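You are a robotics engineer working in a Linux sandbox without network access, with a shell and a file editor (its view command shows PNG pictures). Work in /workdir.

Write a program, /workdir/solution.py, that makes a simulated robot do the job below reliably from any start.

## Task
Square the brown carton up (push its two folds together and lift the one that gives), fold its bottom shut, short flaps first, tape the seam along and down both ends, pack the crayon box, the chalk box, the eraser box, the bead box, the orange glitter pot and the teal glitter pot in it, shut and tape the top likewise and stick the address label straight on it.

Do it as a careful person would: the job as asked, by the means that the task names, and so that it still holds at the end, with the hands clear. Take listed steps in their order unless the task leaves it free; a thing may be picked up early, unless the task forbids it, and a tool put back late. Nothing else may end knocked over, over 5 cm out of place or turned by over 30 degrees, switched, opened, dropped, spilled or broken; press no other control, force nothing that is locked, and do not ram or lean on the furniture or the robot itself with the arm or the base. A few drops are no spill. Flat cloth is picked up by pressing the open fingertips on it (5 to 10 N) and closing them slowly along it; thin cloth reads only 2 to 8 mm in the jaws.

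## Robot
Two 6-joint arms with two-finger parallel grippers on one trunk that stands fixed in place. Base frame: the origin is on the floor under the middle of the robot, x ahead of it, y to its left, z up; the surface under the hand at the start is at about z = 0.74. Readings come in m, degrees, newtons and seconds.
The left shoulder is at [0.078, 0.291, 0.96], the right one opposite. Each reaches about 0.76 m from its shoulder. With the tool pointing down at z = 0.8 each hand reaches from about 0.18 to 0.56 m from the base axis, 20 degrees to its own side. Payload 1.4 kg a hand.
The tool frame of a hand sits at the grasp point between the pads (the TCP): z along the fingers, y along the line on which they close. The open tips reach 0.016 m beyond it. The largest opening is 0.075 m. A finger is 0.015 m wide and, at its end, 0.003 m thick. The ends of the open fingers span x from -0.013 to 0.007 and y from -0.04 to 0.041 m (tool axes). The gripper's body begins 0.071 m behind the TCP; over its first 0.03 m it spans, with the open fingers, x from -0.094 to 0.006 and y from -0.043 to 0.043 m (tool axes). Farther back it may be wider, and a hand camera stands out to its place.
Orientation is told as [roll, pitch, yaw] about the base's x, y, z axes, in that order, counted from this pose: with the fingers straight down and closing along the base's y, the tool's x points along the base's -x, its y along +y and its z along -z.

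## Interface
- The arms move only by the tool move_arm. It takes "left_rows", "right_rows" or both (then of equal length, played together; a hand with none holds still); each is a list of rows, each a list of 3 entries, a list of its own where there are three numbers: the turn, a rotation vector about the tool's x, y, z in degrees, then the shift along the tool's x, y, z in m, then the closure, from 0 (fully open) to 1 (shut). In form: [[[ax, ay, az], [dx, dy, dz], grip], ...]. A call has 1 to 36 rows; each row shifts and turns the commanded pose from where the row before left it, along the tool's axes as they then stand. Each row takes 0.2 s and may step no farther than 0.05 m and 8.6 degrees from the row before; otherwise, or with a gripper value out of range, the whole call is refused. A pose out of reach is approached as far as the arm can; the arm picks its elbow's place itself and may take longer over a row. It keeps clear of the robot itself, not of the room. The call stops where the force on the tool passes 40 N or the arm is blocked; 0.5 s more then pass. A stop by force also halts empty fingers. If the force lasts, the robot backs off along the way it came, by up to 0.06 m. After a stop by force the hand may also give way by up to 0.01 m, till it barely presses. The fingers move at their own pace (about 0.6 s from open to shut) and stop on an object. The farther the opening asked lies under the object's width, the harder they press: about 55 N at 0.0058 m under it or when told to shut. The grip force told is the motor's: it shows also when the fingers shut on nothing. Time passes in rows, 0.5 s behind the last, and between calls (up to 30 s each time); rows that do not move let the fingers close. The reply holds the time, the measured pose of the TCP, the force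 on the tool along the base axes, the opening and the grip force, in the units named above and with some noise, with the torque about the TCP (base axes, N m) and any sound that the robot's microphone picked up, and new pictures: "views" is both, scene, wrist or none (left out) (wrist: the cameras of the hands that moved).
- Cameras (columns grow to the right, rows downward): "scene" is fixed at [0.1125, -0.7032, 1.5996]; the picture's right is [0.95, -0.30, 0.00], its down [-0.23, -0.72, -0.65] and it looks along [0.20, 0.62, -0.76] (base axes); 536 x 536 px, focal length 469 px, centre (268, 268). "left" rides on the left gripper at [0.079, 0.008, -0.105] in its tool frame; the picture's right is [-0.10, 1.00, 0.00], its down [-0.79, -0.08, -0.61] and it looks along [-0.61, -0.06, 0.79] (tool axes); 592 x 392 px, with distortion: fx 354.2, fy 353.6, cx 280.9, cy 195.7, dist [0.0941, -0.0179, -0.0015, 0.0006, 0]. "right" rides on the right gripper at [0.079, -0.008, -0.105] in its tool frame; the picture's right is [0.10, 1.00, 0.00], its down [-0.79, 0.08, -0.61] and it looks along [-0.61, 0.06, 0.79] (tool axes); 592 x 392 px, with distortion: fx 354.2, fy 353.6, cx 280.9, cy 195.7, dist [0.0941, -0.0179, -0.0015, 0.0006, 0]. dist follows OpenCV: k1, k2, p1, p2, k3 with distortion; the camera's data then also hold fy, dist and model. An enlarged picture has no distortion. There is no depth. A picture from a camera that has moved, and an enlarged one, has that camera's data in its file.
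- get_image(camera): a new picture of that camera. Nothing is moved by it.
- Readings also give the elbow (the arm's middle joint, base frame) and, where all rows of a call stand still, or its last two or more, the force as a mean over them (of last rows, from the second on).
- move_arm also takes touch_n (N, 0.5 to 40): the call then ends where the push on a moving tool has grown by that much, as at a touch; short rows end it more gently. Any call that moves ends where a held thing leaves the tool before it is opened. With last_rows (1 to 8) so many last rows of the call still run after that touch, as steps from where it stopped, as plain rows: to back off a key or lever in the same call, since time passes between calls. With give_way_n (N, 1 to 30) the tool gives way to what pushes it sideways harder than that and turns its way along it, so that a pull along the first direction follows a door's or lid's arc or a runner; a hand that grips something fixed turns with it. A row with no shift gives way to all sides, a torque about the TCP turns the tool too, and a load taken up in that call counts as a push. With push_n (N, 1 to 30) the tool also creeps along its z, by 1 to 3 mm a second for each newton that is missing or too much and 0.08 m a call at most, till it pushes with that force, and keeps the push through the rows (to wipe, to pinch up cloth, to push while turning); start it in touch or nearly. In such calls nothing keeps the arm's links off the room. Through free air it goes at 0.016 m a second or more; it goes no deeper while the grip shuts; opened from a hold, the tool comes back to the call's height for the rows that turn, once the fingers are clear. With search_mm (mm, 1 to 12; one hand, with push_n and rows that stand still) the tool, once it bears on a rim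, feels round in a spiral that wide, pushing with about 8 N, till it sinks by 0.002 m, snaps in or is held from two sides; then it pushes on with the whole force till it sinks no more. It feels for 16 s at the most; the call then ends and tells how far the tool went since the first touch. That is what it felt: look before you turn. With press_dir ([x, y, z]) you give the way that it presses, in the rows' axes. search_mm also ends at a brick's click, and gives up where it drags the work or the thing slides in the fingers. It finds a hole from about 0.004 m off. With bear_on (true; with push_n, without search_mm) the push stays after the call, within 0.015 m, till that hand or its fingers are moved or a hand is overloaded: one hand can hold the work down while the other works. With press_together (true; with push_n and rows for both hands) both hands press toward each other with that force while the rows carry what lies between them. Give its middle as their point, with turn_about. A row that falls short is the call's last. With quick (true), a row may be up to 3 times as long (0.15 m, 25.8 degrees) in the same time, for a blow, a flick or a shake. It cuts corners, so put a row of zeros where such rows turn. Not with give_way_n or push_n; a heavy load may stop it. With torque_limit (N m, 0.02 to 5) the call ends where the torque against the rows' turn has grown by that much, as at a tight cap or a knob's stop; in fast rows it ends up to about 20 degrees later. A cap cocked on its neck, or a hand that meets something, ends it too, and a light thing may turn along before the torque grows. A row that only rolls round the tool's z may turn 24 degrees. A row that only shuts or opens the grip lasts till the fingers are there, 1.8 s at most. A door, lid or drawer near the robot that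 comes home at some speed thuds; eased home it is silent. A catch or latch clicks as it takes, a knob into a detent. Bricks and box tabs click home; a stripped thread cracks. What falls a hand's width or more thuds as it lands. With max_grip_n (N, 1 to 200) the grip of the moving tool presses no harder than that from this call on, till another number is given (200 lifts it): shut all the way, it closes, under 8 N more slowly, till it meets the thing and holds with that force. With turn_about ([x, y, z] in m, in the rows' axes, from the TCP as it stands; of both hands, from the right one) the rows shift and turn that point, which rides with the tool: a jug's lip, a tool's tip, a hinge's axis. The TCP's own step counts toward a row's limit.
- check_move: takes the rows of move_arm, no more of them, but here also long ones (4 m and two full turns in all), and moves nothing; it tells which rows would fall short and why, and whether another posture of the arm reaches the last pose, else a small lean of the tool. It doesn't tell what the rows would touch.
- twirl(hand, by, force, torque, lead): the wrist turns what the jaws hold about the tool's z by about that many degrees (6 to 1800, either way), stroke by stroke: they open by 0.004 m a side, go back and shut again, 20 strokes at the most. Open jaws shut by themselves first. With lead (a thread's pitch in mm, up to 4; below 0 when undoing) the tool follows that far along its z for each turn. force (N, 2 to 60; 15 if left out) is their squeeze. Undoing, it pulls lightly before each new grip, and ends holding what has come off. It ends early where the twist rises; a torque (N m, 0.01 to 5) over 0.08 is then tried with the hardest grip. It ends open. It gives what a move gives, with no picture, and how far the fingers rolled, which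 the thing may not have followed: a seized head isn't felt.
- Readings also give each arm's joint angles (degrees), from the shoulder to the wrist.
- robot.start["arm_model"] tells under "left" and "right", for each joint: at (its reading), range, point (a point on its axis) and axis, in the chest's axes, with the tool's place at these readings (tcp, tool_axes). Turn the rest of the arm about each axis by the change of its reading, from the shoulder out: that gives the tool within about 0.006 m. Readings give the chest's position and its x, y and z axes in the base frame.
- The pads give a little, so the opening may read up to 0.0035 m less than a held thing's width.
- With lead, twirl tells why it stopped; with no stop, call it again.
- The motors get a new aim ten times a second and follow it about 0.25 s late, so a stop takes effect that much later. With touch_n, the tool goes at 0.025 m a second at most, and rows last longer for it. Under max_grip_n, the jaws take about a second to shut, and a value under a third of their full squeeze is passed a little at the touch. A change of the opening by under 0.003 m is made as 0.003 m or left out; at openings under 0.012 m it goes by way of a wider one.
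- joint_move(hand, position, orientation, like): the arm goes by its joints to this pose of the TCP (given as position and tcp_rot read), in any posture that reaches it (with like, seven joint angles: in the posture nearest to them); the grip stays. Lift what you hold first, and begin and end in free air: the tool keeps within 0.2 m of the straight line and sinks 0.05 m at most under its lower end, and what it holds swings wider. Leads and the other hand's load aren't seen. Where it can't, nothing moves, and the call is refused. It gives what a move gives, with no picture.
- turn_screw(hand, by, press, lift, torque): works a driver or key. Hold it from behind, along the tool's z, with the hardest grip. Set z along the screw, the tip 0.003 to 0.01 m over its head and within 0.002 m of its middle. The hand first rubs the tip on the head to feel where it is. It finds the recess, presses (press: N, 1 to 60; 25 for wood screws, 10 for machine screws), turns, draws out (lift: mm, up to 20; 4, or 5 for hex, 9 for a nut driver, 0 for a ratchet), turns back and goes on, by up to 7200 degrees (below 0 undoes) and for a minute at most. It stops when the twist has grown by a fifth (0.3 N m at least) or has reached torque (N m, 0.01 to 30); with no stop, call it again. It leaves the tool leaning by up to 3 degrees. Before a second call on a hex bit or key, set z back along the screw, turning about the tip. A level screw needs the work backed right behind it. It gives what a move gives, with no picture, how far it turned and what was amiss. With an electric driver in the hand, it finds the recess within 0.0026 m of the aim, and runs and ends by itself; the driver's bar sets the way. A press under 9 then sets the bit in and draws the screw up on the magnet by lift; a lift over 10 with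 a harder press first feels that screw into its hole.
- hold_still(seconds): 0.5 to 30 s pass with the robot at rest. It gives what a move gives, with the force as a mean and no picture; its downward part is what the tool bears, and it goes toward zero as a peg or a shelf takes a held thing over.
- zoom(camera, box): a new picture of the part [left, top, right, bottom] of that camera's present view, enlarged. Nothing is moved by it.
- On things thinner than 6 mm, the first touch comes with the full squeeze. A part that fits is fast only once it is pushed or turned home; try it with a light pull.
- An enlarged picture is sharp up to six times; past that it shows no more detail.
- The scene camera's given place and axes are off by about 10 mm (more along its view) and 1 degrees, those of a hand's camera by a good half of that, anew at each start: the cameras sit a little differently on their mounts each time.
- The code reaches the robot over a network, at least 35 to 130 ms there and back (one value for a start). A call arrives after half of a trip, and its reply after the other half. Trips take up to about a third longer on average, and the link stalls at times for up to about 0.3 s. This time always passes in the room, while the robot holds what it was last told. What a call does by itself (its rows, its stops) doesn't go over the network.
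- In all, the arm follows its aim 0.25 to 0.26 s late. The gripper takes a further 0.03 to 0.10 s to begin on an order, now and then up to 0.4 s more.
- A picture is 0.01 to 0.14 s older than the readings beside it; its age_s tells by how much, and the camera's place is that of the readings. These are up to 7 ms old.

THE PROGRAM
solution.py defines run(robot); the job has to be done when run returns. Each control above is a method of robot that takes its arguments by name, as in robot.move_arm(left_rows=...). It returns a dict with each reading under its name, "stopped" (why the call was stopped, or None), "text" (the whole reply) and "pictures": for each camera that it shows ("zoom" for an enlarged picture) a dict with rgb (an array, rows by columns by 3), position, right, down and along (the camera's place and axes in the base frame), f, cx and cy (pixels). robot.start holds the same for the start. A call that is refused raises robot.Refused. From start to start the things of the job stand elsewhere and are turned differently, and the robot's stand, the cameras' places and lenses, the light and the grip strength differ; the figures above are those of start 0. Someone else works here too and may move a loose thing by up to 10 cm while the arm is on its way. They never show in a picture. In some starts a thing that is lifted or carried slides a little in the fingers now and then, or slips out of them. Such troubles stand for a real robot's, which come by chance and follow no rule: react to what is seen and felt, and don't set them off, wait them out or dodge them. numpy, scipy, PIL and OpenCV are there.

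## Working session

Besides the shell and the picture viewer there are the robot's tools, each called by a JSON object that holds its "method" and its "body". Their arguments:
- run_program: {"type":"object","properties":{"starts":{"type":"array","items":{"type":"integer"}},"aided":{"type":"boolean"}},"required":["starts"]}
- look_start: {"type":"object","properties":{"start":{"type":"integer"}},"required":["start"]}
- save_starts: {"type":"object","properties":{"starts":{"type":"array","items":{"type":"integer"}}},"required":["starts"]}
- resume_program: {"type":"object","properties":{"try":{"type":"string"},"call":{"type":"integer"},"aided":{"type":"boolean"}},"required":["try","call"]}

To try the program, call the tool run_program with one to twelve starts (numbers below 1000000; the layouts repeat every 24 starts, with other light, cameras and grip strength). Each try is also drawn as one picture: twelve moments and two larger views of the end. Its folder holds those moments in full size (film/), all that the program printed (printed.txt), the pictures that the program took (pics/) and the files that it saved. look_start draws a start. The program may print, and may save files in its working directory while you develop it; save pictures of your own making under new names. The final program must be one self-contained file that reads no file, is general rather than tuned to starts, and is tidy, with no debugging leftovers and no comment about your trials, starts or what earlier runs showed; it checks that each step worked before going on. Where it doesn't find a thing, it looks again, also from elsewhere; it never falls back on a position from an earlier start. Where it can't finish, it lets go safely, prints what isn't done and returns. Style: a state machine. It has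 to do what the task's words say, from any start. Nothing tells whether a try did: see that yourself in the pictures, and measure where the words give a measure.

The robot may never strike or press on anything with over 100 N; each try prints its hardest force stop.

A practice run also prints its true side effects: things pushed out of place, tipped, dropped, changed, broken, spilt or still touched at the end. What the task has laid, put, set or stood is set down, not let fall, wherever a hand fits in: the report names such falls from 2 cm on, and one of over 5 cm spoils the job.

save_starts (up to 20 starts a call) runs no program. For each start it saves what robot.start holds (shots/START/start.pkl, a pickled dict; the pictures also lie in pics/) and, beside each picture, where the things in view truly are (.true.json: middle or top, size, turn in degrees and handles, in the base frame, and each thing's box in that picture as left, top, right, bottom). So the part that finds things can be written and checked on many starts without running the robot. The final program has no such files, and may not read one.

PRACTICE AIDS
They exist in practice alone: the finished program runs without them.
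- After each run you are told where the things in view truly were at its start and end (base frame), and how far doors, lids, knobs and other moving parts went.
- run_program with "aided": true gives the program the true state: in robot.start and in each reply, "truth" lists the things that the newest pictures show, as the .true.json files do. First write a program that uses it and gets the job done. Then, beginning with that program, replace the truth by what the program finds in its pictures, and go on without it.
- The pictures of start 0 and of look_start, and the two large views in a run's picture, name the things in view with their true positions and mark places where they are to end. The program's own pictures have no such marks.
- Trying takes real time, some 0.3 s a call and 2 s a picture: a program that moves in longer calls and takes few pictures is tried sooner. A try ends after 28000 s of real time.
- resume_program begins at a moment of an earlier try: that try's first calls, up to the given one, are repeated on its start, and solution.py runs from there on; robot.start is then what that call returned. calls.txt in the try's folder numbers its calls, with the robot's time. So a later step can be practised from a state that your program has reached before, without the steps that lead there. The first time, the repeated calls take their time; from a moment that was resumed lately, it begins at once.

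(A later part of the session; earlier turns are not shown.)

```bash
cd /workdir && cat src/g2_flaps.py src/g6_label.py
```

```text
# ---------------------------------------------------------------- folding flaps
#
# The empty carton is so light that a push from the side tips or drags it. So a flap is either pinched
# and turned, or pressed from above with the slanted edge of the shut fingers (the claw).

Key = namedtuple("Key", "angle lean width radius centred", defaults=(False,))
TOE, BALL, ARCH, HEEL = vec((-.0105, 0, .016), (-.025, 0, -.012), (-.064, 0, -.043), (-.091, 0, -.052))
SPAN = .07, -62, 1
STANCES = [(y / 1000, skew, swing) for y in range(-20, 21, 5) for skew in range(0, 25, 3) for swing in range(-15, 11, 5)]


def astride(carton, side, hold, key):
    """The tool pose whose outer fingertip lies on a flap at the key's angle, or whose jaws are centred on it.

    A hold is the place along the hinge, the hand's skew along the hinge and which way round it is."""
    along, skew, flip = hold
    R = carton.flap_frame(side, 1, key.lean).R
    point = carton.flap_frame(side, 1, key.angle) @ vec(-SKIN, along, key.radius)
    return tip_at(point + R[:, 0] * (SKIN if key.centred else max(key.width / 2, SKIN)),
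                  R @ axes(vec(0, sin(skew), -cos(skew)), y=flip * X))


def holds(low, high):
    return [(along / 100, skew, flip) for along in range(low, high + 1) for skew in range(-64, 65, 4) for flip in (1, -1)]


def clear_of(angle, width=.045):
    return Key(angle, angle, width, .09, True)


def pinch_keys(start, *angles, radius=.045):
    return [clear_of(start), Key(start, start, .045, radius, True)] + [Key(a, a, 0, radius) for a in angles]


def best_hold(body, hand, side, keys, cartons, options, partners=(None,)):
    """The hold with the most room for all keys, and its poses. The last carton and partner go on to the end."""
    cartons, partners = (list(given) + [given[-1]] * len(keys) for given in (cartons, partners))
    rooms = np.transpose([body.ease(hand, stack([astride(carton, side, hold, key) for hold in options]),
                                    [TABLE_TOP] + carton.flaps_up(side), width=key.width, partner=partner)
                          for key, carton, partner in zip(keys, cartons, partners)])
    best = np.argmin(crowding(rooms) + [.2 * abs(skew) + 200 * abs(along) for along, skew, _ in options])
    log("  hold", hand, "NFRL"[side], options[best], ints(rooms[best]))
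    return options[best], [astride(carton, side, options[best], key) for key, carton in zip(keys, cartons)]


def claw(carton, side, stance, angle, radius, part, tilt):
    """The tool pose that lays a part of the claw on a short flap, the toe toward the near end."""
    y, skew, swing = stance
    point = carton.flap_frame(side, 1, angle) @ vec(-SKIN, 0, radius) + y * carton.pose.R[:, 1]
    skew = skew + 170 * max(point[2] - carton.hinge(side).p[2], 0) + .25 * (40 - tilt)
    R = carton.pose.R @ rot(Z, swing) @ rot(X, skew) @ pointing(180, tilt, 180)
    return Pose(point - R @ part, R)


def far_keys(start, *ends):
    return ([(start, FLAP + .02, ARCH, 40)] + [(a, FLAP, ARCH, 40) for a in np.linspace(start, max(68, start + 6), 4)]
            + [(angle, radius, HEEL, 40) for angle, radius in ends])


def near_keys(start):
    return ([(start, FLAP + .02, BALL, 30)] + [(a, FLAP, BALL, 30) for a in np.linspace(start, max(45, start + 6), 4)]
            + [(max(62, start + 12), .05, TOE, 30), (74, .052, TOE, 27), (83, .052, TOE, 24)])


def best_stance(body, carton, side, keys, obstacles, liking=lambda stance: 0):
    ways = [[claw(carton, side, stance, *key) for key in keys] for stance in STANCES]
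    rooms = body.ease("right", stack([pose for way in ways for pose in way]), obstacles, width=0).reshape(len(ways), -1)
    best = np.argmin(crowding(rooms) + [liking(o) + .5 * o[1] + .3 * abs(o[2]) for o in STANCES])
    log("  stance", "NF"[side], STANCES[best], ints(rooms[best]))
    return STANCES[best], ways[best]


def press_flap(body, carton, side, keys, way):
    """Lead the claw from above a short flap down onto it, mostly downward so that the table holds the carton."""
    def force(angle, radius, part, _):
        lean = np.interp(angle, (60, 92), (13, 5)) if part is TOE else np.clip(90 - angle, 0, 15)
        size = (.003 * angle + .06) / radius if part is TOE else min(3 / sin(max(angle, 0) + lean), 7)
        return size * (sin(lean) * carton.hinge(side).R[:, 0] - cos(lean) * Z)

    body.right.presses_at = (BALL + 2 * TOE) / 3 if side == NEAR else ARCH
    body.approach("right", way[0], 1, 0)
    body.move(right=way[1], speed=.06)
    body.bear("right", [(pose, force(*key)) for pose, key in zip(way[2:], keys[2:])], vec(.15, .15, 1))


def lean_far_flap(body, carton, shapes=()):
    """Pinch the far flap and lean it in.

    With shapes, the left hand pinches the left flap, and both hands first lead the tube through these."""
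    count, cartons = len(shapes), [carton, carton, *shapes]
    keys = pinch_keys(carton.upper[FAR], *[0] * count, 25, 55) + [Key(28, 28, .045, .045, True), clear_of(28)]
    _, right = best_hold(body, "right", FAR, keys, cartons, holds(-4, 4))
    body.approach("right", right[0], closure(.045), 0)
    body.move(right=[right[1], 1, 1, 1, 1], speed=.08)
    if shapes:
        partners = body.right.angles(stack([right[1], *right[1:]]))
        keys = pinch_keys(carton.upper[LEFT], *[0] * (count + 3), radius=.057) + [clear_of(0)]
        _, left = best_hold(body, "left", LEFT, keys, cartons, holds(-9, -5), partners)
        body.approach("left", left[0], closure(.045), 0)
        body.move(left=[left[1], 1, 1, 1, 1], speed=.08); dbg("both")
        body.move(left[2:2 + count], right[2:2 + count], speed=.06, spin=20); dbg("squared")
    body.move(right=[(right[-4], -1.5 * Z), right[-3], (right[-2], FREE)] + [closure(.045)] * 3 + [right[-1]], speed=.08, spin=30)
    if shapes:
        body.move(left=[closure(.045)] * 3 + [left[-1]], speed=.08)


def truing_shapes(carton, goal):
    """The tube on its way to the goal: sheared beyond square, the more the more it has sprung back, and then square."""
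    beyond = np.clip(90 + 2.2 * (90 - carton.corner), 60, 126)
    opening = [goal._replace(pose=carton.pose.toward(goal.pose, part), corner=carton.corner + part * (90 - carton.corner))
               for part in (1 / 3, 2 / 3)]
    return opening + [goal._replace(pose=goal.pose.turned(rot(Z, .7 * (90 - corner)), goal.pose.p), corner=corner)
                      for corner in (90, (90 + beyond) / 2, beyond, (90 + beyond) / 2, 90)]


def crease_far_flap(body, carton):
    """Bend the far flap so far in that it stays between the long ones and keeps the tube square."""
    keys = far_keys(carton.upper[FAR], (90, .05), (108, .05))
    stance, way = best_stance(body, carton, FAR, keys, carton.flaps_up(FAR))
    press_flap(body, carton, FAR, keys, way)
    body.move(right=[(claw(carton, FAR, stance, 75, .05, HEEL, 40), FREE), way[2], way[0]], speed=.1)


def spanning(carton, start):
    """Poses and forces of open jaws that press the right flap down from this angle and end on both long flaps."""
    keys = (start - 10, .06, 0), (start + 8, .06, 2), (start / 2 + 45, .058, 4), (78, .054, 4), (90, .05, 4)
    return [(astride(carton, RIGHT, SPAN, Key(angle, 0, .07, radius)), force * carton.flap_frame(RIGHT, 1, angle).R[:, 0])
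            for angle, radius, force in keys]


def hold_shut(body, eyes, carton):
    """Press the right flap down and hold both long flaps with the left hand's open jaws."""
    for _ in range(3):
        body.approach("left", spanning(carton, 30)[0][0].shifted(.025 * Z), closure(.07), 0)
        carton = eyes.glance(carton, "left", bend=(0, 0, 10, 0))
        if carton.upper[RIGHT] < 15:
            break
        way = spanning(carton, np.clip(carton.upper[RIGHT], 20, 45))
        body.move(left=[*way, -14 * Z], speed=.06); dbg("both")
        if norm(body.left.lag) < .02 and body.left.lag[2] < .012:
            body.things["carton"] = carton._replace(upper=SHUT)
            return body.things["carton"]
        body.move(left=[(pose, FREE) for pose, _ in way[::-2]] + [way[0][0].shifted(.025 * Z)], speed=.1)
    raise Trouble("the last flap does not go down")


class Folding:
    """The plan for shutting the upper flaps, and its steps."""

    def __init__(self, body, eyes, carton):
        self.body, self.eyes, self.carton = body, eyes, carton
        shorts_down, one_down = self.shut(NEAR, FAR), self.shut(NEAR, FAR, LEFT)
        longs = [carton.flap(LEFT), carton.flap(RIGHT)]
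        self.foot_keys = far_keys(min(carton.upper[FAR], 56), (90, .046), (96, .045), (97, .052))
        stance, self.foot = best_stance(body, carton, FAR, self.foot_keys, longs, lambda o: 4000 * o[0] - 2 * o[2])
        self.lift = [claw(carton, FAR, stance, *key, 40)
                     for key in ((80, .05, HEEL), (45, FLAP, ARCH), (25, FLAP + .035, ARCH))]
        self.toe_keys = near_keys(min(carton.upper[NEAR], 50))
        _, self.toe = best_stance(body, carton, NEAR, self.toe_keys, longs, lambda o: 4000 * o[0])
        q = body.right.angles(stack([self.toe[-1], self.foot[-1], self.lift[-1]]))

        start, pinned = min(carton.upper[LEFT], 52), 75 if carton.lower == OPEN else 69
        keys = pinch_keys(start, *np.maximum((15, 33, 52, pinned), start)) + [clear_of(pinned, .02)]
        hold, self.turn = best_hold(body, "left", LEFT, keys, [shorts_down], holds(-9, -7), q[[0, 1, 1, 1, 2]])
        self.fork = [astride(carton, LEFT, (along,) + hold[1:], Key(0, 0, .035, radius, True))
                     for along, radius in ((-.078, .05), (-.07, .012), (-.068, -.006))]

        start = min(carton.upper[RIGHT], 45)
        keys = pinch_keys(start, *np.maximum((20, 45, 68), start)) + [Key(38, 38, .03, .045, True), clear_of(38)]
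        _, self.lean = best_hold(body, "left", RIGHT, keys, [one_down], [(.08, skew, 1) for skew in (-64, -60, -56)])
        span = [pose for pose, _ in spanning(carton, 30)]
        partners = body.left.angles(stack([*self.turn[5:], *self.lean[::2], span[0].shifted(.025 * Z), span[0], span[-1]]))
        pin = [carton.on_flap(LEFT, angle, radius, .06) for angle, radius in ((pinned, .048), (90, .044))]
        R = body.attitude("right", [pin[0] + .03 * Z, *pin], [carton.flap(RIGHT, 1, angle) for angle in (0, 20, 45)],
                          [[carton.flap(LEFT, 1, angle)] for angle in (pinned - 9, pinned - 5, 90)], partners, upright=600)
        self.pin, self.pinned = [tip_at(point, R) for point in pin], pinned

    def shut(self, *sides):
        return self.carton.folded(sides, 90)

    def follow(self, guess, **doubt):
        """See where the carton has slid to, and take the plan along."""
        pose = self.eyes.glance(guess, "left", **doubt).pose
        shift, self.carton = pose @ self.carton.pose.inverse(), self.carton._replace(pose=pose)
        for poses in (self.foot, self.lift, self.turn, self.fork, self.lean, self.pin):
            poses[:] = [shift @ pose for pose in poses]

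    def short_flaps(self):
        """The right claw folds the near flap, a left finger takes it over, and the claw then stands on both."""
        body = self.body
        press_flap(body, self.carton, NEAR, self.toe_keys, self.toe); dbg("near")
        body.things["carton"] = self.shut(NEAR)
        body.approach("left", self.turn[0], closure(.035), 0)
        self.follow(self.shut(NEAR), bend=(10, 0, 0, 4))
        body.move([self.fork[0], (self.fork[1], -1 * Z), (self.fork[2], -5 * Z)], speed=.06); dbg("fork")
        body.move(right=[(self.toe[-2].shifted(.012 * Z), FREE), self.toe[3]], speed=.1); dbg("off")
        press_flap(body, self.carton, FAR, self.foot_keys[:-1], self.foot[:-1]); dbg("toe")
        body.right.presses_at = (TOE + HEEL) / 2
        body.move((self.turn[1], FREE), (self.foot[-1], -5 * Z), speed=.08); dbg("foot")
        if body.right.lag[2] > .014:
            raise Trouble("the short flaps do not go down")
        self.follow(self.shut(NEAR, FAR), bend=(0, 0, 0, 4))

    def left_flap(self):
        """The left hand turns the left flap over the short ones, and a right fingertip pins it."""
        body, footed = self.body, self.body.right.force.any()
        if not footed:
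            body.approach("left", self.turn[0], closure(.035), 0)
        body.move(left=[self.turn[1], 1, 1, 1, 1, self.turn[2], (self.turn[3], -4 * Z)], speed=.05, spin=25)
        if not body.left.pinching:
            raise Trouble("the left flap is not between the jaws")
        if footed:
            body.move(right=[(pose, FREE) for pose in self.lift], speed=.08, spin=25)
        body.bear("left", [(pose, -6 * Z) for pose in self.turn[4:6]], vec(.5, .5, 1)); dbg("68")
        if norm(body.left.lag) > .018 or not body.left.pinching:
            raise Trouble("the left flap does not turn")
        self.follow(self.shut(NEAR, FAR).folded([LEFT], self.pinned), bend=(0, 0, 0, 4))
        body.right.presses_at = TIP
        body.approach("right", self.pin[0].shifted(.03 * Z), 1, 0); arms("above")
        body.move(right=(self.pin[0], -6 * Z), speed=.06); dbg("on")
        body.move(left=[(closure(.02), FREE)] * 2 + [self.turn[6], drawn_back(self.turn[6], .02)], speed=.08); dbg("out")
        body.move(right=(self.pin[1], -6 * Z), speed=.04); arms("flat")
        body.move(right=-13 * Z); dbg("pinned")
        body.things["carton"] = self.shut(NEAR, FAR, LEFT)
        if abs(body.right.lag[2]) > .012:
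            raise Trouble("the left flap does not go down")

    def right_flap(self):
        """The left hand leans the right flap in, presses it down and holds both long flaps with its open jaws."""
        body, lean = self.body, self.lean
        body.approach("left", lean[0].shifted(.015 * Z), closure(.045), 0)
        self.follow(self.shut(NEAR, FAR, LEFT), bend=(0, 0, 5, 0))
        if norm(body.right.tip - self.pin[1] @ TIP) > .028:
            raise Trouble("the left flap has slipped from under the finger")
        body.move(left=[*lean[:2], 1, 1, 1, 1, *lean[2:6], *[closure(.045)] * 3, lean[6]], speed=.08, spin=30); dbg("leaned")
        body.things["carton"] = self.shut(NEAR, FAR, LEFT).folded([RIGHT], 32)
        carton = hold_shut(body, self.eyes, body.things["carton"])
        body.move(right=[FREE, body.right.aimed.shifted(.04 * Z)], speed=.1)
        return carton


# ---------------------------------------------------------------- the label
#
# The label's frame: x from the end that stands out of the feeder to the other, z up.

LABEL = vec(.114, .076)
LABEL_HEIGHT, FREE_LENGTH = TABLE + .075, .101
LAYING = (48, 38, 28, 18, 10)


def feeder_under(label):
    return block(label, (-.033, -.06, -.075), (.085, .06, -.001))


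def put_finger(body, hand, points, carton, force, partners):
    """Press shut fingertips on the lid at the first of these points; give tool axes that suit them all."""
    arm = body.arms[hand]
    R = body.attitude(hand, [points[0] + .03 * Z, *points[::-1]], [TABLE_TOP] + body.surroundings,
                      [[carton.hull]] * (len(points) + 1), partners)
    if arm.force.any():
        body.move(**{hand: [FREE, arm.aimed.shifted(.04 * Z)]}, speed=.08)
    body.approach(hand, tip_at(points[0] + .025 * Z, R), 1, 0)
    body.move(**{hand: [tip_at(points[0], R), -force * Z]}, speed=.05)
    return R


class Labelling:
    """The right hand pinches the label's free end, draws it off, and lays it from its other end on.

    The pinch has a bearing in the label's plane and one or the other finger on top. The hand cannot be
    held level, so the held end is pitched and twisted, at the feeder and over the lid, as far as needed."""

    def __init__(self, body, label, carton):
        self.body, self.label, self.carton = body, label, carton
        others = [TABLE_TOP] + [thing for name, thing in body.things.items() if name not in ("carton", "feeder")]
        at_feeder = [(pitch, twist) for pitch in (0, 10, 20, 30, 40) for twist in (0, 10, 20, 30, 38)]
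        at_lid = [(turn, pitch, twist) for turn in (0, 180) for pitch in (20, 30, 40) for twist in (0, 10, 20, 28)]
        steep, plans = ATTITUDES[ATTITUDES[:, 2, 2] < -.6][::2], []
        for pinch in [(bearing, flip) for bearing in range(-100, 101, 10) for flip in (1, -1)]:
            picks = body.easiest("right", [self.drawing(pinch, *bend) for bend in at_feeder], others + [carton.hull],
                                 width=.02, touched=[feeder_under(label)])
            lays = body.easiest("right", [[self.choose(pinch, *bend).pose(LAYING[0], .012), self.pose(LAYING[-1]), self.off(.03)]
                                          for bend in at_lid], others + [feeder_under(label)], width=.01,
                                touched=[carton.hull])
            pick_costs = crowding(picks[:, None], 14) + [.01 * pitch ** 2 + .02 * twist ** 2 for pitch, twist in at_feeder]
            lay_costs = crowding(lays[:, None], 14) + [.005 * pitch ** 2 + .1 * twist ** 2 for _, pitch, twist in at_lid]
            pick, lay = pick_costs.argmin(), lay_costs.argmin()
            if min(picks[pick], lays[lay]) > -3:
                self.choose(pinch, *at_lid[lay])
                pin = body.ease("left", tip_at(self.pin, steep), width=0, touched=[carton.hull],
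                                partner=body.right.angles(self.pose(LAYING[-1]))).max()
                plans.append((pick_costs[pick] + lay_costs[lay] + crowding(vec(pin), 16), pinch, at_feeder[pick], at_lid[lay]))
        if not plans:
            raise Trouble("the label is out of reach")
        _, pinch, pick, lay = min(plans)
        log("  label", min(plans))
        self.way = self.drawing(pinch, *pick)
        self.choose(pinch, *lay)

    @staticmethod
    def holding(point, pinch, pitch, twist):
        """The hand in the label's axes, with the middle of the held end at a point."""
        bearing, flip = pinch
        R = rot(Y, pitch) @ rot(X, -np.sign(bearing) * twist) @ rot(Z, bearing) @ axes(X, y=flip * Z)
        return tip_at(point - .021 * np.clip(bearing / 40, -1, 1) * Y, R)

    def drawing(self, pinch, pitch, twist):
        """The hand before the label, on it, and drawing it out and up."""
        on = self.holding(-.045 * X, pinch, pitch, twist)
        return [self.label @ on.shifted(by) for by in
                (-.03 * unit(on.R[:, 2] * vec(1, 1, 0)), 0, vec(-.02, 0, .015), vec(-.005, 0, .11))]

    def choose(self, pinch, turn, pitch, twist):
        self.hold = pinch, pitch, twist
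        self.place = self.aim = self.carton.pose @ level(0, -.028, HINGE_HEIGHT[LEFT] + SKIN, turn)
        return self

    @property
    def pin(self):
        return self.place @ vec(.032, 0, .001) + .012 * self.carton.pose.R[:, 1]

    def pose(self, slope, above=0.0):
        """The hand while the label slopes down to its place on the lid."""
        pinch, pitch, twist = self.hold
        held = vec(LABEL[0] / 2 - FREE_LENGTH * cos(slope), 0, FREE_LENGTH * sin(slope) + above + .0003 * twist)
        return self.aim @ self.holding(held, pinch, max(pitch, slope - 18), twist)

    def off(self, distance):
        """The hand when it has slid so far off the laid label."""
        pose = self.pose(LAYING[-1])
        return pose.shifted(distance * (unit(-pose.R[:, 2] * vec(1, 1, 0) - self.place.R[:, 0]) + .27 * Z))

    def take(self):
        body = self.body
        before, on, *drawn = self.way
        body.approach("right", before, closure(.03), 0)
        body.move(right=on, speed=.05)
        body.settle("right")
        body.move(right=[1] * 4)
        body.move(right=drawn, speed=.04)
        body.right.carry(self.holding(np.zeros(3), self.hold[0], 0, 0).inverse(), vec((.04, 0, -.02, .045), (.08, 0, -.045, .045)))

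    def bring(self):
        self.body.travel("right", self.pose(LAYING[0], .05), pace=.7)
        self.body.right.carry()
        self.lower()

    def lower(self):
        """Until the far end just lies on the lid, where it does not stick yet."""
        self.body.move(right=self.pose(LAYING[0], .012), speed=.08)
        self.body.settle("right")
        self.body.move(right=[self.pose(slope) for slope in LAYING[:3]], speed=.04)
        self.body.settle("right", tries=1)

    def correct(self, seen):
        """Lift it off again and lay it so that what is seen comes to its place."""
        self.body.move(right=self.pose(LAYING[1], .012), speed=.04)
        self.aim = self.place @ seen.inverse() @ self.aim
        self.lower()

    def stick(self):
        body = self.body
        body.move(right=[self.pose(slope) for slope in LAYING[3:]], speed=.04)
        put_finger(body, "left", [self.pin], self.carton, 7, [body.right.q])
        body.move(right=[closure(.016)] * 3)
        body.move(right=self.off(.045), speed=.04)
        body.move(left=[FREE, body.left.aimed.shifted(.04 * Z)], speed=.08)
        body.park("left", "right")

    def smooth(self):
        """The left hand holds the carton while the right one strokes the label down, from the middle line out."""
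        body = self.body
        strokes = [[self.place @ vec(x, y, .001) for x in (.048, -.08)] for y in (0, -.025, .025)]
        ends = [point for stroke in strokes for point in stroke]
        put_finger(body, "left", [self.carton.pose @ vec(0, .055, HINGE_HEIGHT[LEFT] + SKIN)], self.carton, 10,
                   body.right.angles(stack([tip_at(point, pointing(60, 25)) for point in ends])))
        R = put_finger(body, "right", ends, self.carton, 6, [body.left.q])
        for k, (start, end) in enumerate(strokes):
            if k:
                body.move(right=[tip_at(start + .015 * Z, R), tip_at(start, R), -6 * Z], speed=.08)
            body.move(right=(tip_at(end, R), 2 * unit(end - start) - 6 * Z), speed=.06); log("   stroke", ints(1000 * self.place.local(body.right.tip)))
            body.move(right=(tip_at(end + .015 * Z, R), FREE), speed=.08)
        body.move(left=[FREE, body.left.aimed.shifted(.04 * Z)], speed=.08)
```

```bash
cd /workdir && cat src/f_carton.py; cat dev/devlib.py | head -150; cat dev/y1.py dev/y3.py; cat dev/dry.py
```

```text
# ---------------------------------------------------------------- the opened carton

LONG, SHORT, FLAP, SKIN = .2135, .1535, .075, .0018
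NEAR, FAR, RIGHT, LEFT = range(4)
HINGE_HEIGHT = (.0425, .0425, .0465, .0465)
HALF_WIDTH = (SHORT / 2, SHORT / 2, LONG / 2, LONG / 2)
SLIT = .0035


class Carton(namedtuple("Carton", "pose corner upper lower")):
    """The carton about its middle: x along the long walls, z toward the flaps being worked on.

    `corner` is the angle between its walls. `upper` and `lower` hold the angles of the flaps at the
    two ends (0 open, 90 shut), named as they stand for taping: the short ones NEAR and FAR, then
    the long ones RIGHT and LEFT."""

    def hinge(self, side, end=1):
        """A flap's hinge: x points into the carton, z along the open flap."""
        across = SHORT / 2 * vec(cos(self.corner), sin(self.corner), 0)
        place, yaw = [(-LONG / 2 * X, self.corner - 90), (LONG / 2 * X, self.corner + 90),
                      (-across, 90), (across, -90)][side]
        turn = rot(Z, yaw) if end > 0 else rot(Z, yaw) @ rot(X, 180)
        return self.pose @ Pose(place + end * HINGE_HEIGHT[side] * Z, turn)

    def flap_frame(self, side, end=1, angle=None):
        angle = (self.upper if end > 0 else self.lower)[side] if angle is None else angle
        return self.hinge(side, end) @ Pose(np.zeros(3), rot(Y, angle))

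    def flap(self, side, end=1, angle=None):
        half = HALF_WIDTH[side] - SLIT
        return block(self.flap_frame(side, end, angle), (-SKIN, -half, 0), (SKIN, half, FLAP))

    def flaps_up(self, but):
        """The upper flaps that still stand, but for one."""
        return [self.flap(side) for side in range(4) if side != but and self.upper[side] < 80]

    def wall(self, side):
        half = HALF_WIDTH[side]
        return block(self.hinge(side), (-SKIN, -half, -2 * HINGE_HEIGHT[side]), (SKIN, half, 0))

    @property
    def walls(self):
        return [self.wall(side) for side in range(4)]

    @property
    def panels(self):
        return self.walls + [self.flap(side, end) for end in (1, -1) for side in range(4)]

    @property
    def hull(self):
        """The smallest box along its own axes that holds it."""
        points = self.pose.local(np.vstack([corners_of(panel) for panel in self.panels]))
        return block(self.pose, points.min(0), points.max(0))

    def on_flap(self, side, angle, radius=.055, along=0.0):
        """Where a fingertip is when it bears on the outside of an upper flap."""
        return self.flap_frame(side, 1, angle) @ vec(-.004, along, radius)

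    def folded(self, sides, angle):
        return self._replace(upper=tuple(angle if side in sides else was for side, was in enumerate(self.upper)))


OPEN, SHUT = (0.0,) * 4, (90.0,) * 4


def standing(x, y, yaw, corner=90.0, upper=OPEN, lower=OPEN):
    """The carton standing on its lower flaps, open or shut."""
    height = HINGE_HEIGHT[LEFT] + (FLAP if lower == OPEN else SKIN)
    return Carton(level(x, y, TABLE + height, yaw), corner, upper, lower)

# ======== development harness
import base64, pickle, time, traceback, zlib, inspect
np.set_printoptions(precision=3, suppress=True, linewidth=220)
LOG = open('log.txt', 'w')
TROUBLES = []
def log(*a):
    if a and isinstance(a[0], str) and a[0] == 'TROUBLE':
        TROUBLES.append(a); arms('trouble'); snap('trouble', None if 'carton' in SPY.job.body.things else vec(.45, 0, .8), .35)
    print(*a, file=LOG, flush=True)
def where(e):
    return '@' + '>'.join('%s:%d' % (f.name, f.lineno) for f in traceback.extract_tb(e.__traceback__)[1:]) if isinstance(e, Trouble) else traceback.format_exc()
RESUME = None
class Spy:
    def __init__(self, robot, calls=0):
        self._r = robot; self.start = robot.start; self.Refused = robot.Refused; self.calls = calls; self.truth = {}; self.clock = robot.start.get('clock', 0); self.job = None; self.verbose = False; self.last = robot.start
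        self.note(robot.start)
    def note(self, r):
        self.clock = r.get('clock', self.clock)
        for t in r.get('truth') or []:
            self.truth[t['name']] = dict(t, call=self.calls)
        if 'left_position' in r: self.last = r
    def __getattr__(self, name):
        f = getattr(self._r, name)
        def call(**k):
            r = f(**k); self.calls += 1; self.note(r)
            extra = [l for l in r['text'].split('\n') if name not in ('zoom', 'get_image') and not l.startswith(('left_', 'right_', 'chest', 'clock', 'left joints allow', 'right joints allow', 'truth', 'stops so far'))]
            if r['stopped'] or extra: log('  #%d t%.0f %s !!' % (self.calls, self.clock, name), r['stopped'] or '', ' ; '.join(extra)[:300])
            return r
        return call
SPY = None
def arms(tag='', hands=HANDS):
    b = SPY.job.body
    log('#%d t%.0f %s' % (SPY.calls, SPY.clock, tag), ' | '.join('%s %s e%s r%s f%s w%.0f F%.0f L%s' % (h[0], ints(1000 * b.arms[h].tip), ints(1000 * (b.arms[h].tip - b.arms[h].aimed @ TIP)), ints(rotvec(b.arms[h].pose.R @ b.arms[h].aimed.R.T)), ints(b.arms[h].felt), 1000*b.arms[h].width, norm(SPY.last[h+'_wrist_force']), ints(10*b.arms[h].lead[1:4])) for h in hands))
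def ints(v):
    return '(' + ','.join('%d' % round(x) for x in v) + ')'
def carton_truth():
    s = ''; T = SPY.truth
    for n, t in sorted(T.items(), key=lambda kv: kv[0].split()[::-1]):
        if n.startswith('brown carton') and 'now' in t and t['call'] >= SPY.calls - 1:
            w = n.split()[2:]; k = w[1][0]
            if k == 'w' or abs(t['now']) > 4: s += ' %s%s:%.0f' % (dict(back='K', front='F', left='L', right='R')[w[0]], k, t['now'])
    b = T.get('brown carton inside')
    return s + (' in %s %s' % (ints(1000 * vec(*b['top'])), b.get('yaw')) if b and b['call'] >= SPY.calls - 1 else '')
def keep(c, tag='', parts=(), points=()):
    im = np.clip(c.rgb, 0, 255).astype(np.uint8)[..., ::-1].copy()
    for part in parts: cv2.polylines(im, [cv2.convexHull(np.rint(16 * np.clip(c.project(part), -2000, 3000)).astype(np.int32))], True, (255, 0, 255), 1, cv2.LINE_AA, 4)
    cv2.imwrite('s%04d_%s.jpg' % (SPY.calls, str(tag).replace(' ', '_')), im, [1, 88])
def dump(cam, tag, **more):
    d = dict(rgb=cv2.imencode('.jpg', np.clip(cam.rgb, 0, 255).astype(np.uint8), [1, 96])[1], p=cam.pose.p, R=cam.pose.R, f=cam.f, c=cam.c, dist=cam.dist, call=SPY.calls, truth=SPY.truth,
             q={h: (a.q, a.errors, a.width) for h, a in SPY.job.body.arms.items()}, **{k: pack(v) for k, v in more.items()})
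    pickle.dump(d, open('d%04d_%s.pkl' % (SPY.calls, str(tag).replace(' ', '_')), 'wb'))
def true_place(name):
    t = SPY.truth.get({'gun': 'red tape gun', 'feeder': 'address label', 'card': 'leaflet'}.get(name, name))
    if not t or 'yaw' not in t: return None, ''
    P = level(*t['centre'][:2], TABLE, t['yaw'] + (90 if name in ('feeder', 'card') else 0))
    return (P @ level(-.0965, 0, 0, 0) if name == 'card' else P), ('' if t['call'] >= SPY.calls - 2 else ' old') + (' tilt %s' % t['tilt'] if t.get('tilt', 0) > 5 and name != 'card' else '')
def seen(name, fit, cameras, guess=None, doubt=None):
    if name == 'flat':
        return log('   #%d flat' % SPY.calls, ints(1000 * fit.p[:2]), round(fit.yaw, 1))
    q = 'o%.2f c%.2f s%.2f' % fit[1:]; F = fit.found
    if name == 'carton':
        log('   #%d carton' % SPY.calls, *(() if F is None else (ints(1000 * F.pose.p), round(F.pose.yaw), 'th%.0f' % F.corner, ints(F.upper))), q, '|', carton_truth())
        for k, c in enumerate(cameras): keep(c, SPY.job.state + str(k), [] if F is None else panel_corners(F)); dump(c, SPY.job.state + str(k), guess=guess, doubt=doubt, found=F)
        return
    if name == 'label':
        for c in cameras: keep(c, 'label_fit', [] if F is None else [brick((*-LABEL / 2, 0), (*LABEL / 2, 0), F)]); dump(c, 'label_fit', place=guess, found=F)
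        return log('   #%d label' % SPY.calls, *(() if F is None else (ints(1000 * guess.local(F.p)), round(wrap(F.yaw - guess.yaw), 1))), q)
    T, note = true_place(name); e = ''
    if T is not None and F is not None: e = 'err %s %d%s' % (ints(1000 * (F.p - T.p)[:2]), 0 if 'pot' in name else round(wrap(F.yaw - T.yaw, 180 if name in GOODS else 360)), note)
    log('   #%d %s' % (SPY.calls, name), *(() if F is None else (ints(1000 * F.p[:2]), round(F.yaw))), q, e)
    if SPY.job.state not in ('survey', 'find_carton') or name == 'card':
        for k, c in enumerate(cameras):
            keep(c, '%s%d' % (name, k), [] if F is None else [p for l in layers_at(LOOKS[name], F) for p in l]); dump(c, '%s%d' % (name, k), found=F)
def snap(tag='', at=None, size=.26):
    job = SPY.job; C = job.body.things.get('carton')
    c = job.body.look(C.pose.p + .03 * Z if at is None else at, size); log('   #%d %s' % (SPY.calls, tag), true_pose(), carton_truth()); keep(c, tag); return c
def true_pose():
    F = true_frame(None)
    return '' if F is None else 'T%s %d%s' % (ints(1000 * F.p), round(wrap(heading(F.R[:, 1]) - 90, 180)), '' if abs(F.R[2, 2]) > .998 else ' tilt%d' % round(np.degrees(np.arccos(abs(F.R[2, 2])))))
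SNAPS = False
def dbg(t):
    if not SNAPS: return arms(t)
    b = SPY.job.body; C = b.things.get('carton'); c = b.look(C.pose.p + .03 * Z, .26); keep(c, t); F = true_frame(None)
    if F is not None and abs(F.R[2, 2]) > .9: G = level(*F.p, wrap(heading(F.R[:, 1]) - 90 + 38, 180) - 38)
    else: G = BASE
    log('#%d %s' % (SPY.calls, t), ' | '.join('%s %s e%s r%.0f f%s w%.0f' % (h[0], ints(1000 * G.local(a.tip)), ints(1000 * (a.tip - a.aimed @ TIP) @ G.R), norm(rotvec(a.pose.R @ a.aimed.R.T)), ints(a.felt @ G.R), 1000 * a.width) for h, a in b.arms.items() if norm(a.aimed.p - PARK[h].p) > .03), true_pose(), carton_truth())
def fitlog(tag, guess, **doubt):
    c = SPY.job.body.look(guess.pose.p + .03 * Z, .26); f = locate_carton([c], guess, **{**dict(spread=.015, turn=8, shear=10, bend=(8, 15, 8, 8)), **doubt}); F = f.found
    log('   #%d %s' % (SPY.calls, tag), ints(1000 * F.pose.p), round(F.pose.yaw), 'th%.0f' % F.corner, ints(F.upper), 'o%.2f c%.2f s%.2f' % f[1:], '|', carton_truth()); keep(c, tag, panel_corners(F)); return F
def tape_views(job, C):
    body = job.body; dump(body.look(C.pose.p + .04 * Z, .15), 'tape_top', carton=C)
    for h, x in (('left', -1), ('right', 1)):
        c = body.view(h, C.pose @ vec(x * .11, 0, .02), .22, C.pose.R @ vec(x, 0, .5)); keep(c, 'tape_' + h); dump(c, 'tape_' + h, carton=C); body.park(h)
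def inside_view(job):
    C = job.carton
    for n in GOODS:
        t = SPY.truth.get(n)
        if t and PACK[n] not in job.todo and t['call'] >= SPY.calls - 1: log('      ', n, ints(1000 * C.pose.local(t['centre'])), round(wrap(t['yaw'] - C.pose.yaw, 180)), t.get('tilt'))
    if not set(PACK.values()) & set(job.todo):
        c = job.body.view('left', C.pose.p, .3); keep(c, 'inside'); dump(c, 'inside', carton=C)
def label_view(job, A, tag):
    F = A.label if tag == 'taken' else A.place
    c = job.body.look(F.p, .15); keep(c, 'label_' + tag); dump(c, 'label_' + tag, place=F, hold=A.hold); t = SPY.truth.get('address label')
    if t and t['call'] == SPY.calls: log('    label', tag, ints(1000 * F.local(vec(*t['centre']))), 'yaw %.1f' % wrap(t['yaw'] + 90 - F.yaw, 180), 'tilt', t['tilt'])
def pack(o):
    if isinstance(o, tuple) and hasattr(o, '_fields'): return ('__nt__', type(o).__name__, [pack(v) for v in o])
    if isinstance(o, dict): return {k: pack(v) for k, v in o.items()}
    if isinstance(o, list): return [pack(v) for v in o]
    if isinstance(o, tuple): return ('__t__', [pack(v) for v in o])
    if hasattr(o, '__dict__') and type(o).__name__ in globals(): return ('__o__', type(o).__name__, pack({k: v for k, v in o.__dict__.items() if k not in ('robot', 'left', 'right') and not (k == 'body' and type(o).__name__ != 'Job')}))
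    return o
def checkpoint():
    job = SPY.job; job.body.scene.rgb = np.zeros(job.body.scene.rgb.shape, np.uint8)
    open('ck_%04d_%s.pkl' % (SPY.calls, job.state), 'wb').write(zlib.compress(pickle.dumps((SPY.calls, pack(job), SPY.truth))))
    log('== %s #%d t%.0f wall %.0f' % (job.state, SPY.calls, SPY.clock, time.time() - T0))
def unpack_state(o):
    if isinstance(o, dict): return {k: unpack_state(v) for k, v in o.items()}
    if isinstance(o, list): return [unpack_state(v) for v in o]
    if isinstance(o, tuple):
        if o[0] == '__nt__': return globals()[o[1]](*unpack_state(o[2]))
        if o[0] == '__t__': return tuple(unpack_state(o[1]))
        x = object.__new__(globals()[o[1]]); x.__dict__.update(unpack_state(o[2])); return x
    return o
def begin(robot):
    global SPY, T0
    T0 = time.time()
    if RESUME:
        import os; clock = robot.start.get('clock')
        if clock is None: log('no clock', os.getcwd(), list(robot.start), robot.start['text'][:200]); m = re.search(r'clock: ([\d.]+)', robot.start['text']); clock = float(m.group(1)) if m else 0
        calls, packed, truth = pickle.loads(zlib.decompress(base64.b64decode(RESUME[min(RESUME, key=lambda t: abs(t - clock))])))
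        SPY = Spy(robot, calls); job = unpack_state(packed); body = job.eyes.body = job.body; body.robot = SPY; body.heard = ''; SPY.truth = {**truth, **SPY.truth}
        body.left, body.right = body.arms['left'], body.arms['right']; job.visits = Counter(job.visits)
        for a in body.arms.values(): a.astray = getattr(a, 'astray', False)
        if 'left_position' in robot.start: body.read(robot.start)
    else:
        SPY = Spy(robot); job = Job(SPY)
    SPY.job = job
    return job
def drive(job, until=(), troubles=2):
    n0 = len(TROUBLES)
    seq = Counter()
    while job.state and job.state not in until and len(TROUBLES) - n0 <= troubles:
        key = (job.state, len(job.todo)); seq[key] += 1
        if seq[key] > dict(make_room=9, place_flat=6, turn=7, pack=6, crease=6, centre=7, stand_up=6).get(job.state, 4): print('loop', key); break
        checkpoint(); job.step()
    checkpoint()
def run(robot):
    job = begin(robot)
    try:
SNAPS = True
def experiment(job, body):
    drive(job, (), 2)
SNAPS = True
def experiment(job, body):
    drive(job, {'fold': ('turn',), 'centre': ('turn',), 'tape': ('turn',), 'stand_up': ('fold',)}[job.state], 0)
"""kinematic dry run: python3 dev/dry.py [-v] layouts..."""
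import sys,time,traceback
from off import *
import lib
VERB='-v' in sys.argv
LINES=[]
def _log(*a):
    LINES.append(' '.join(map(str,a)))
    if VERB: print(*a)
lib.log=_log
for n in ('seen','tape_views','inside_view','label_view'): setattr(lib,n,lambda *a,**k: None)
LAY=pickle.load(open('/workdir/tmp/layouts.pkl','rb'))
class Refused(Exception): pass
FakeRobot.Refused=Refused; FakeRobot.calls=0
W={}
def src():
    f=[f for f in traceback.extract_stack() if f.filename.endswith('lib.py') and f.name not in ('move','follow','travel','approach','park','bear','settle','step','leave')][-1]; return f.name+':'+f.line[:70]
def play(self,paths,**o):
    job=W['job']; n=max(len(p) for p in paths.values()); W['t']+=.2*n+.6
    for h,path in paths.items():
        a=self.arms[h]; q=np.array([r[0] for r in path])
        skip=W.get('target'); things={k:v for k,v in self.things.items() if k not in('carton',skip) and not(k=='gun' and h=='right')}
        if 'gun' in self.things and h=='left': things['gun']=self.things['gun']
        m,r=a.balls(q)
        for k,t in things.items():
            d=(distance_to(t,m)-r).min()
            if d<.004 and not(k=='feeder' and job.state=='label' and d>-.004): W['hits'].setdefault((job.end,src(),h,k),[]).append(d)
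        rj=room_in_joints(q).min()
        if rj<1: W['hits'].setdefault((job.end,src(),h,'joints'),[]).append(rj/1000)
        d=min((distance_to(b,m[:,4:])-np.minimum(r[4:],.022)).min() for b in (STAND,MAST))
        if d<-.003: W['hits'].setdefault((job.end,src(),h,'stand'),[]).append(d)
        was=a.grip; a.q=a.aim=q[-1]; a.grip=path[-1][1]; a.force=path[-1][2]
        a.width=max(WIDEST*(1-a.grip),W['width'][h])
        if was==1 and a.grip<1: W['width'][h]=0
    g=self.clearance('left',self.left.q[None],[],self.right.q)[0]
    if g<-.003: W['hits'].setdefault((job.end,src(),'arms'),[]).append(g)
    return True
Body.play=play; Body.regain=lambda s,h: None; Body.wait=lambda s,t: None; Body.picture=lambda s,*a,**k: None; Body.look=lambda s,*a,**k: None; Body.overview=lambda s: None
def wrapf(name,pre):
    f=getattr(lib,name)
    def g(*a,**k): pre(*a,**k); return f(*a,**k)
    setattr(lib,name,g)
wrapf('take_gun',lambda *a: W['width'].update(right=.021))
def prepick(body,name,place,grip): W['width']['left']=section(GOODS[name],grip._replace(skew=0)); W['target']=name
wrapf('pick',prepick)
lib.dbg=lib.arms=lambda *a,**k: None
_stand=StandingUp.stand
def stand(s): s.arm.grip=min(s.arm.grip,.99); W['width'][s.hand]=.003; _log('  stand room',s.hand,round(s.room)); _stand(s); W['width'][s.hand]=0
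StandingUp.stand=stand
_lf=Folding.left_flap
def lf(s):
    b=s.body; b.left.grip=min(b.left.grip,.99); W['width']['left']=.003; _lf(s)
Folding.left_flap=lf
def glance(self,guess,hand,**d): self.body.things['carton']=guess; return guess
Eyes.glance=glance
def posture(self,guess): self.body.park(*HANDS); self.body.things['carton']=guess; return guess
Eyes.posture=posture; Eyes.tape_missing=lambda s,c: False; Eyes.in_carton=lambda *a: True; Eyes.label=lambda s,p,slope=0: p
lib.where=lambda e: '@'+' > '.join(f.line[:60] for f in traceback.extract_tb(e.__traceback__)[1:-1]) if isinstance(e,Trouble) else traceback.format_exc(); lib.keep=lib.dump=lambda *a,**k: None
_begin=Taping.begin
def begin(s):
    Body.heard=property(lambda b:'rip',lambda b,v:None); _begin(s)
Taping.begin=begin
def seek(self,*names):
    self.body.park(*self.body.idle); self.table=W['table']
    for n in names:
        self.note(n,self.places.get(n) or W['places'][n])
    return []
Eyes.seek=seek; Eyes.confirm=lambda s,n,h: True
def flat(self,guess=None):
    f=guess or W['flat']; self.body.things['carton']=moved(FLAT,f); return f
Eyes.flat=flat
def carton(self,guess,**d):
    guess=guess[0]
    self.body.things['carton']=guess; self.body.unblock(panel_corners(guess).reshape(-1,3)); return guess
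Eyes.carton=carton
def cal(self):
    for h in HANDS:
        P=calibration_poses(self.body,h,self.flat,11)
        if len(P)<11: _log('!! calibration poses',h,len(P))
    return 'survey'
Job.calibrate=cal
def dry(n,until=None):
    pl,tb,fl=LAY[n]; pl={k:Pose(*v) for k,v in pl.items()}
    if n==19: pl['gun']=level(.42,-.24,TABLE,0)
    if n==23: pl['gun']=level(.47,-.19,TABLE,0)
    if n==16: pl['bead box']=level(.4,.4,TABLE,20)
    job=Job(FakeRobot(n)); del LINES[:]
    W.update(job=job,places=pl,table=tb,flat=Pose(*fl),t=0,hits={},width=dict(left=0,right=0),target=None)
    t0=time.time(); seq=[]; err=''
    try:
        while job.state and job.state!=until:
            if job.state in ('label','pack','square') and job.state not in seq: pickle.dump(job,open('/workdir/tmp/job%d_%s.pkl'%(n,job.state),'wb'))
            _log('==',job.state); seq.append(job.state); t1=time.time(); job.step()
            if time.time()-t1>12: _log('!! slow',seq[-1],round(time.time()-t1))
    except Exception as e: err=traceback.format_exc()[-400:] if not isinstance(e,Trouble) else str(e)
    c=Counter(seq)
    print('L%d sim %.0fs cpu %.0fs'%(n,W['t'],time.time()-t0),{k:v for k,v in c.items() if k in('make_room','place_flat','pack','return_gun')},err,'TODO',job.todo)
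    open('/workdir/tmp/dry%d.txt'%n,'w').write('\n'.join(LINES))
    for l in LINES:
        if l.startswith(('TROUBLE','!!','  slide')): print('     ',l[:400])
    for k,v in W['hits'].items(): print('      HIT',k,round(1000*min(v)))
    return job
if __name__=='__main__':
    for a in sys.argv[1:]:
        if a!='-v': dry(int(a)); sys.stdout.flush()
```

```bash
cd /workdir && cat src/*.py > tmp/lib.py; cat dev/off.py; cat > dev/gr.py <<'EOF'
import sys
from off import *
import lib
lib.log=lambda *a: None
LAY=pickle.load(open('/workdir/tmp/layouts.pkl','rb'))
for n in range(24):
    pl,tb,fl=LAY[n]; pl={k:Pose(*v) for k,v in pl.items()}
    job=Job(FakeRobot(n)); body=job.body
    for k,v in pl.items(): job.eyes.note(k,v)
    s=''
    for name in GOODS:
        if name not in pl: continue
        g,r=best_grip(body,name,pl[name],True)
        if r<=6:
            g,r=best_grip(body,name,pl[name],False); t='*'
        else: t=''
        rad=norm(pl[name].p[:2]-vec(.06,.3))
        if r<10 or abs(g.lean)>0 or abs(g.skew)>12: s+=' | %s%s rad %.2f tilt %d sk %d ln %d room %d'%(name.split()[0],t,rad,g.tilt,g.skew,g.lean,r)
    print(n,s,flush=True)
EOF
cd dev; time python3 gr.py
```

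```text
import sys,json,glob,pickle; sys.path.insert(0,'/workdir/tmp')
from lib import *
np.set_printoptions(precision=3, suppress=True, linewidth=200)
class FakeRobot:
    def __init__(s,n=12): s.start=pickle.load(open('/workdir/shots/%d/start.pkl'%n,'rb'))
def fake_body():
    b=Body(FakeRobot())
    for h,a in b.arms.items(): a.q=a.aim=a.angles(PARK[h])
    return b
def truth(n):
    T={}
    for f in sorted(glob.glob('/workdir/shots/%d/pics/*.true.json'%n)):
        j=json.load(open(f))
        for t in (j['things'] if isinstance(j,dict) else j): T[t['name']]=t
    return T
def log(*a): print(*a)
def ints(v): return '(' + ','.join('%d' % round(x) for x in v) + ')'
import lib; lib.log=log
def why(b,h,poses,obstacles=(),width=None):
    out=[]
    for P in poses:
        q=b.arms[h].angles(P); m,r=b.arms[h].balls(q[None],width); s='j%s:%.0f'%(ints(q),room_in_joints(q))
        if len(obstacles):
            d=np.array([distance_to(o,m[0])-r for o in obstacles]); k=np.unravel_index(d.argmin(),d.shape); s+=' o%d b%d %.0f'%(k[0],k[1],1000*d.min())
        out.append(s)
    print('   ',' | '.join(out))
lib.ints=ints; lib.dbg=lib.arms=lambda *a,**k: None
EDGE={0:.18,1:.25,2:.20,3:.26,4:.33,5:.31,6:.30,7:.29,8:.27,9:.26,10:.27,11:.34,12:.24,13:.20,14:.30,15:.31,16:.22,17:.38,18:.31,19:.19,20:.30,21:.30,22:.2,23:.21}
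def work_spot_of(n):
    x=float(np.clip(.47,EDGE[n]+.125,max(EDGE[n]+.30,.45))); return x,-.05-.5*max(x-.47,0),-38
def flat_truth(T):
    if 'brown carton' in T: t=T['brown carton']; return level(*t['centre'][:2],TABLE,t['yaw'])@level(.0732,0,0,0)
    t=T['brown carton back wall']; return level(*t['centre'][:2],TABLE,heading(t['axis'])+90)@level(-.0765,0,0,0)
import zlib
def _unpack(o):
    if isinstance(o, dict): return {k: _unpack(v) for k, v in o.items()}
    if isinstance(o, list): return [_unpack(v) for v in o]
    if isinstance(o, tuple):
        if o[0] == '__nt__': return getattr(lib,o[1])(*_unpack(o[2]))
        if o[0] == '__t__': return tuple(_unpack(o[1]))
        x = object.__new__(getattr(lib,o[1])); x.__dict__.update(_unpack(o[2])); return x
    return o
def load_job(path):
    calls, packed, truth = pickle.loads(zlib.decompress(open(glob.glob('/workdir/runs/'+path+'*')[0],'rb').read()))
    job=_unpack(packed); b=job.eyes.body=job.body; b.left,b.right=b.arms['left'],b.arms['right']; return job
0 
1  | chalk rad 0.69 tilt 50 sk -30 ln -12 room 7
2 
3  | crayon rad 0.66 tilt 50 sk -12 ln -6 room 9
4  | bead rad 0.55 tilt 42 sk -6 ln -6 room 10
5 
6 
7  | eraser rad 0.60 tilt 42 sk 18 ln 6 room 10
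8 
9 
10 
11  | eraser rad 0.68 tilt 50 sk 12 ln -6 room 7 | bead* rad 0.70 tilt 50 sk -12 ln -6 room 6
12 
13 
14  | eraser rad 0.59 tilt 38 sk 30 ln 6 room 14
15  | eraser rad 0.68 tilt 50 sk 24 ln 6 room 9 | bead rad 0.63 tilt 38 sk -30 ln -12 room 8
16 
17  | crayon rad 0.60 tilt 42 sk 18 ln 12 room 10 | eraser rad 0.67 tilt 50 sk 18 ln 12 room 6 | orange* rad 0.73 tilt 56 sk 0 ln 0 room -6
18 
19  | eraser rad 0.18 tilt 42 sk 0 ln 6 room 11
20  | eraser rad 0.67 tilt 50 sk -12 ln 6 room 10 | bead rad 0.66 tilt 46 sk 24 ln 6 room 12
21 
22 
23 
real	0m14.434s
user	0m14.173s
sys	0m0.262s
```

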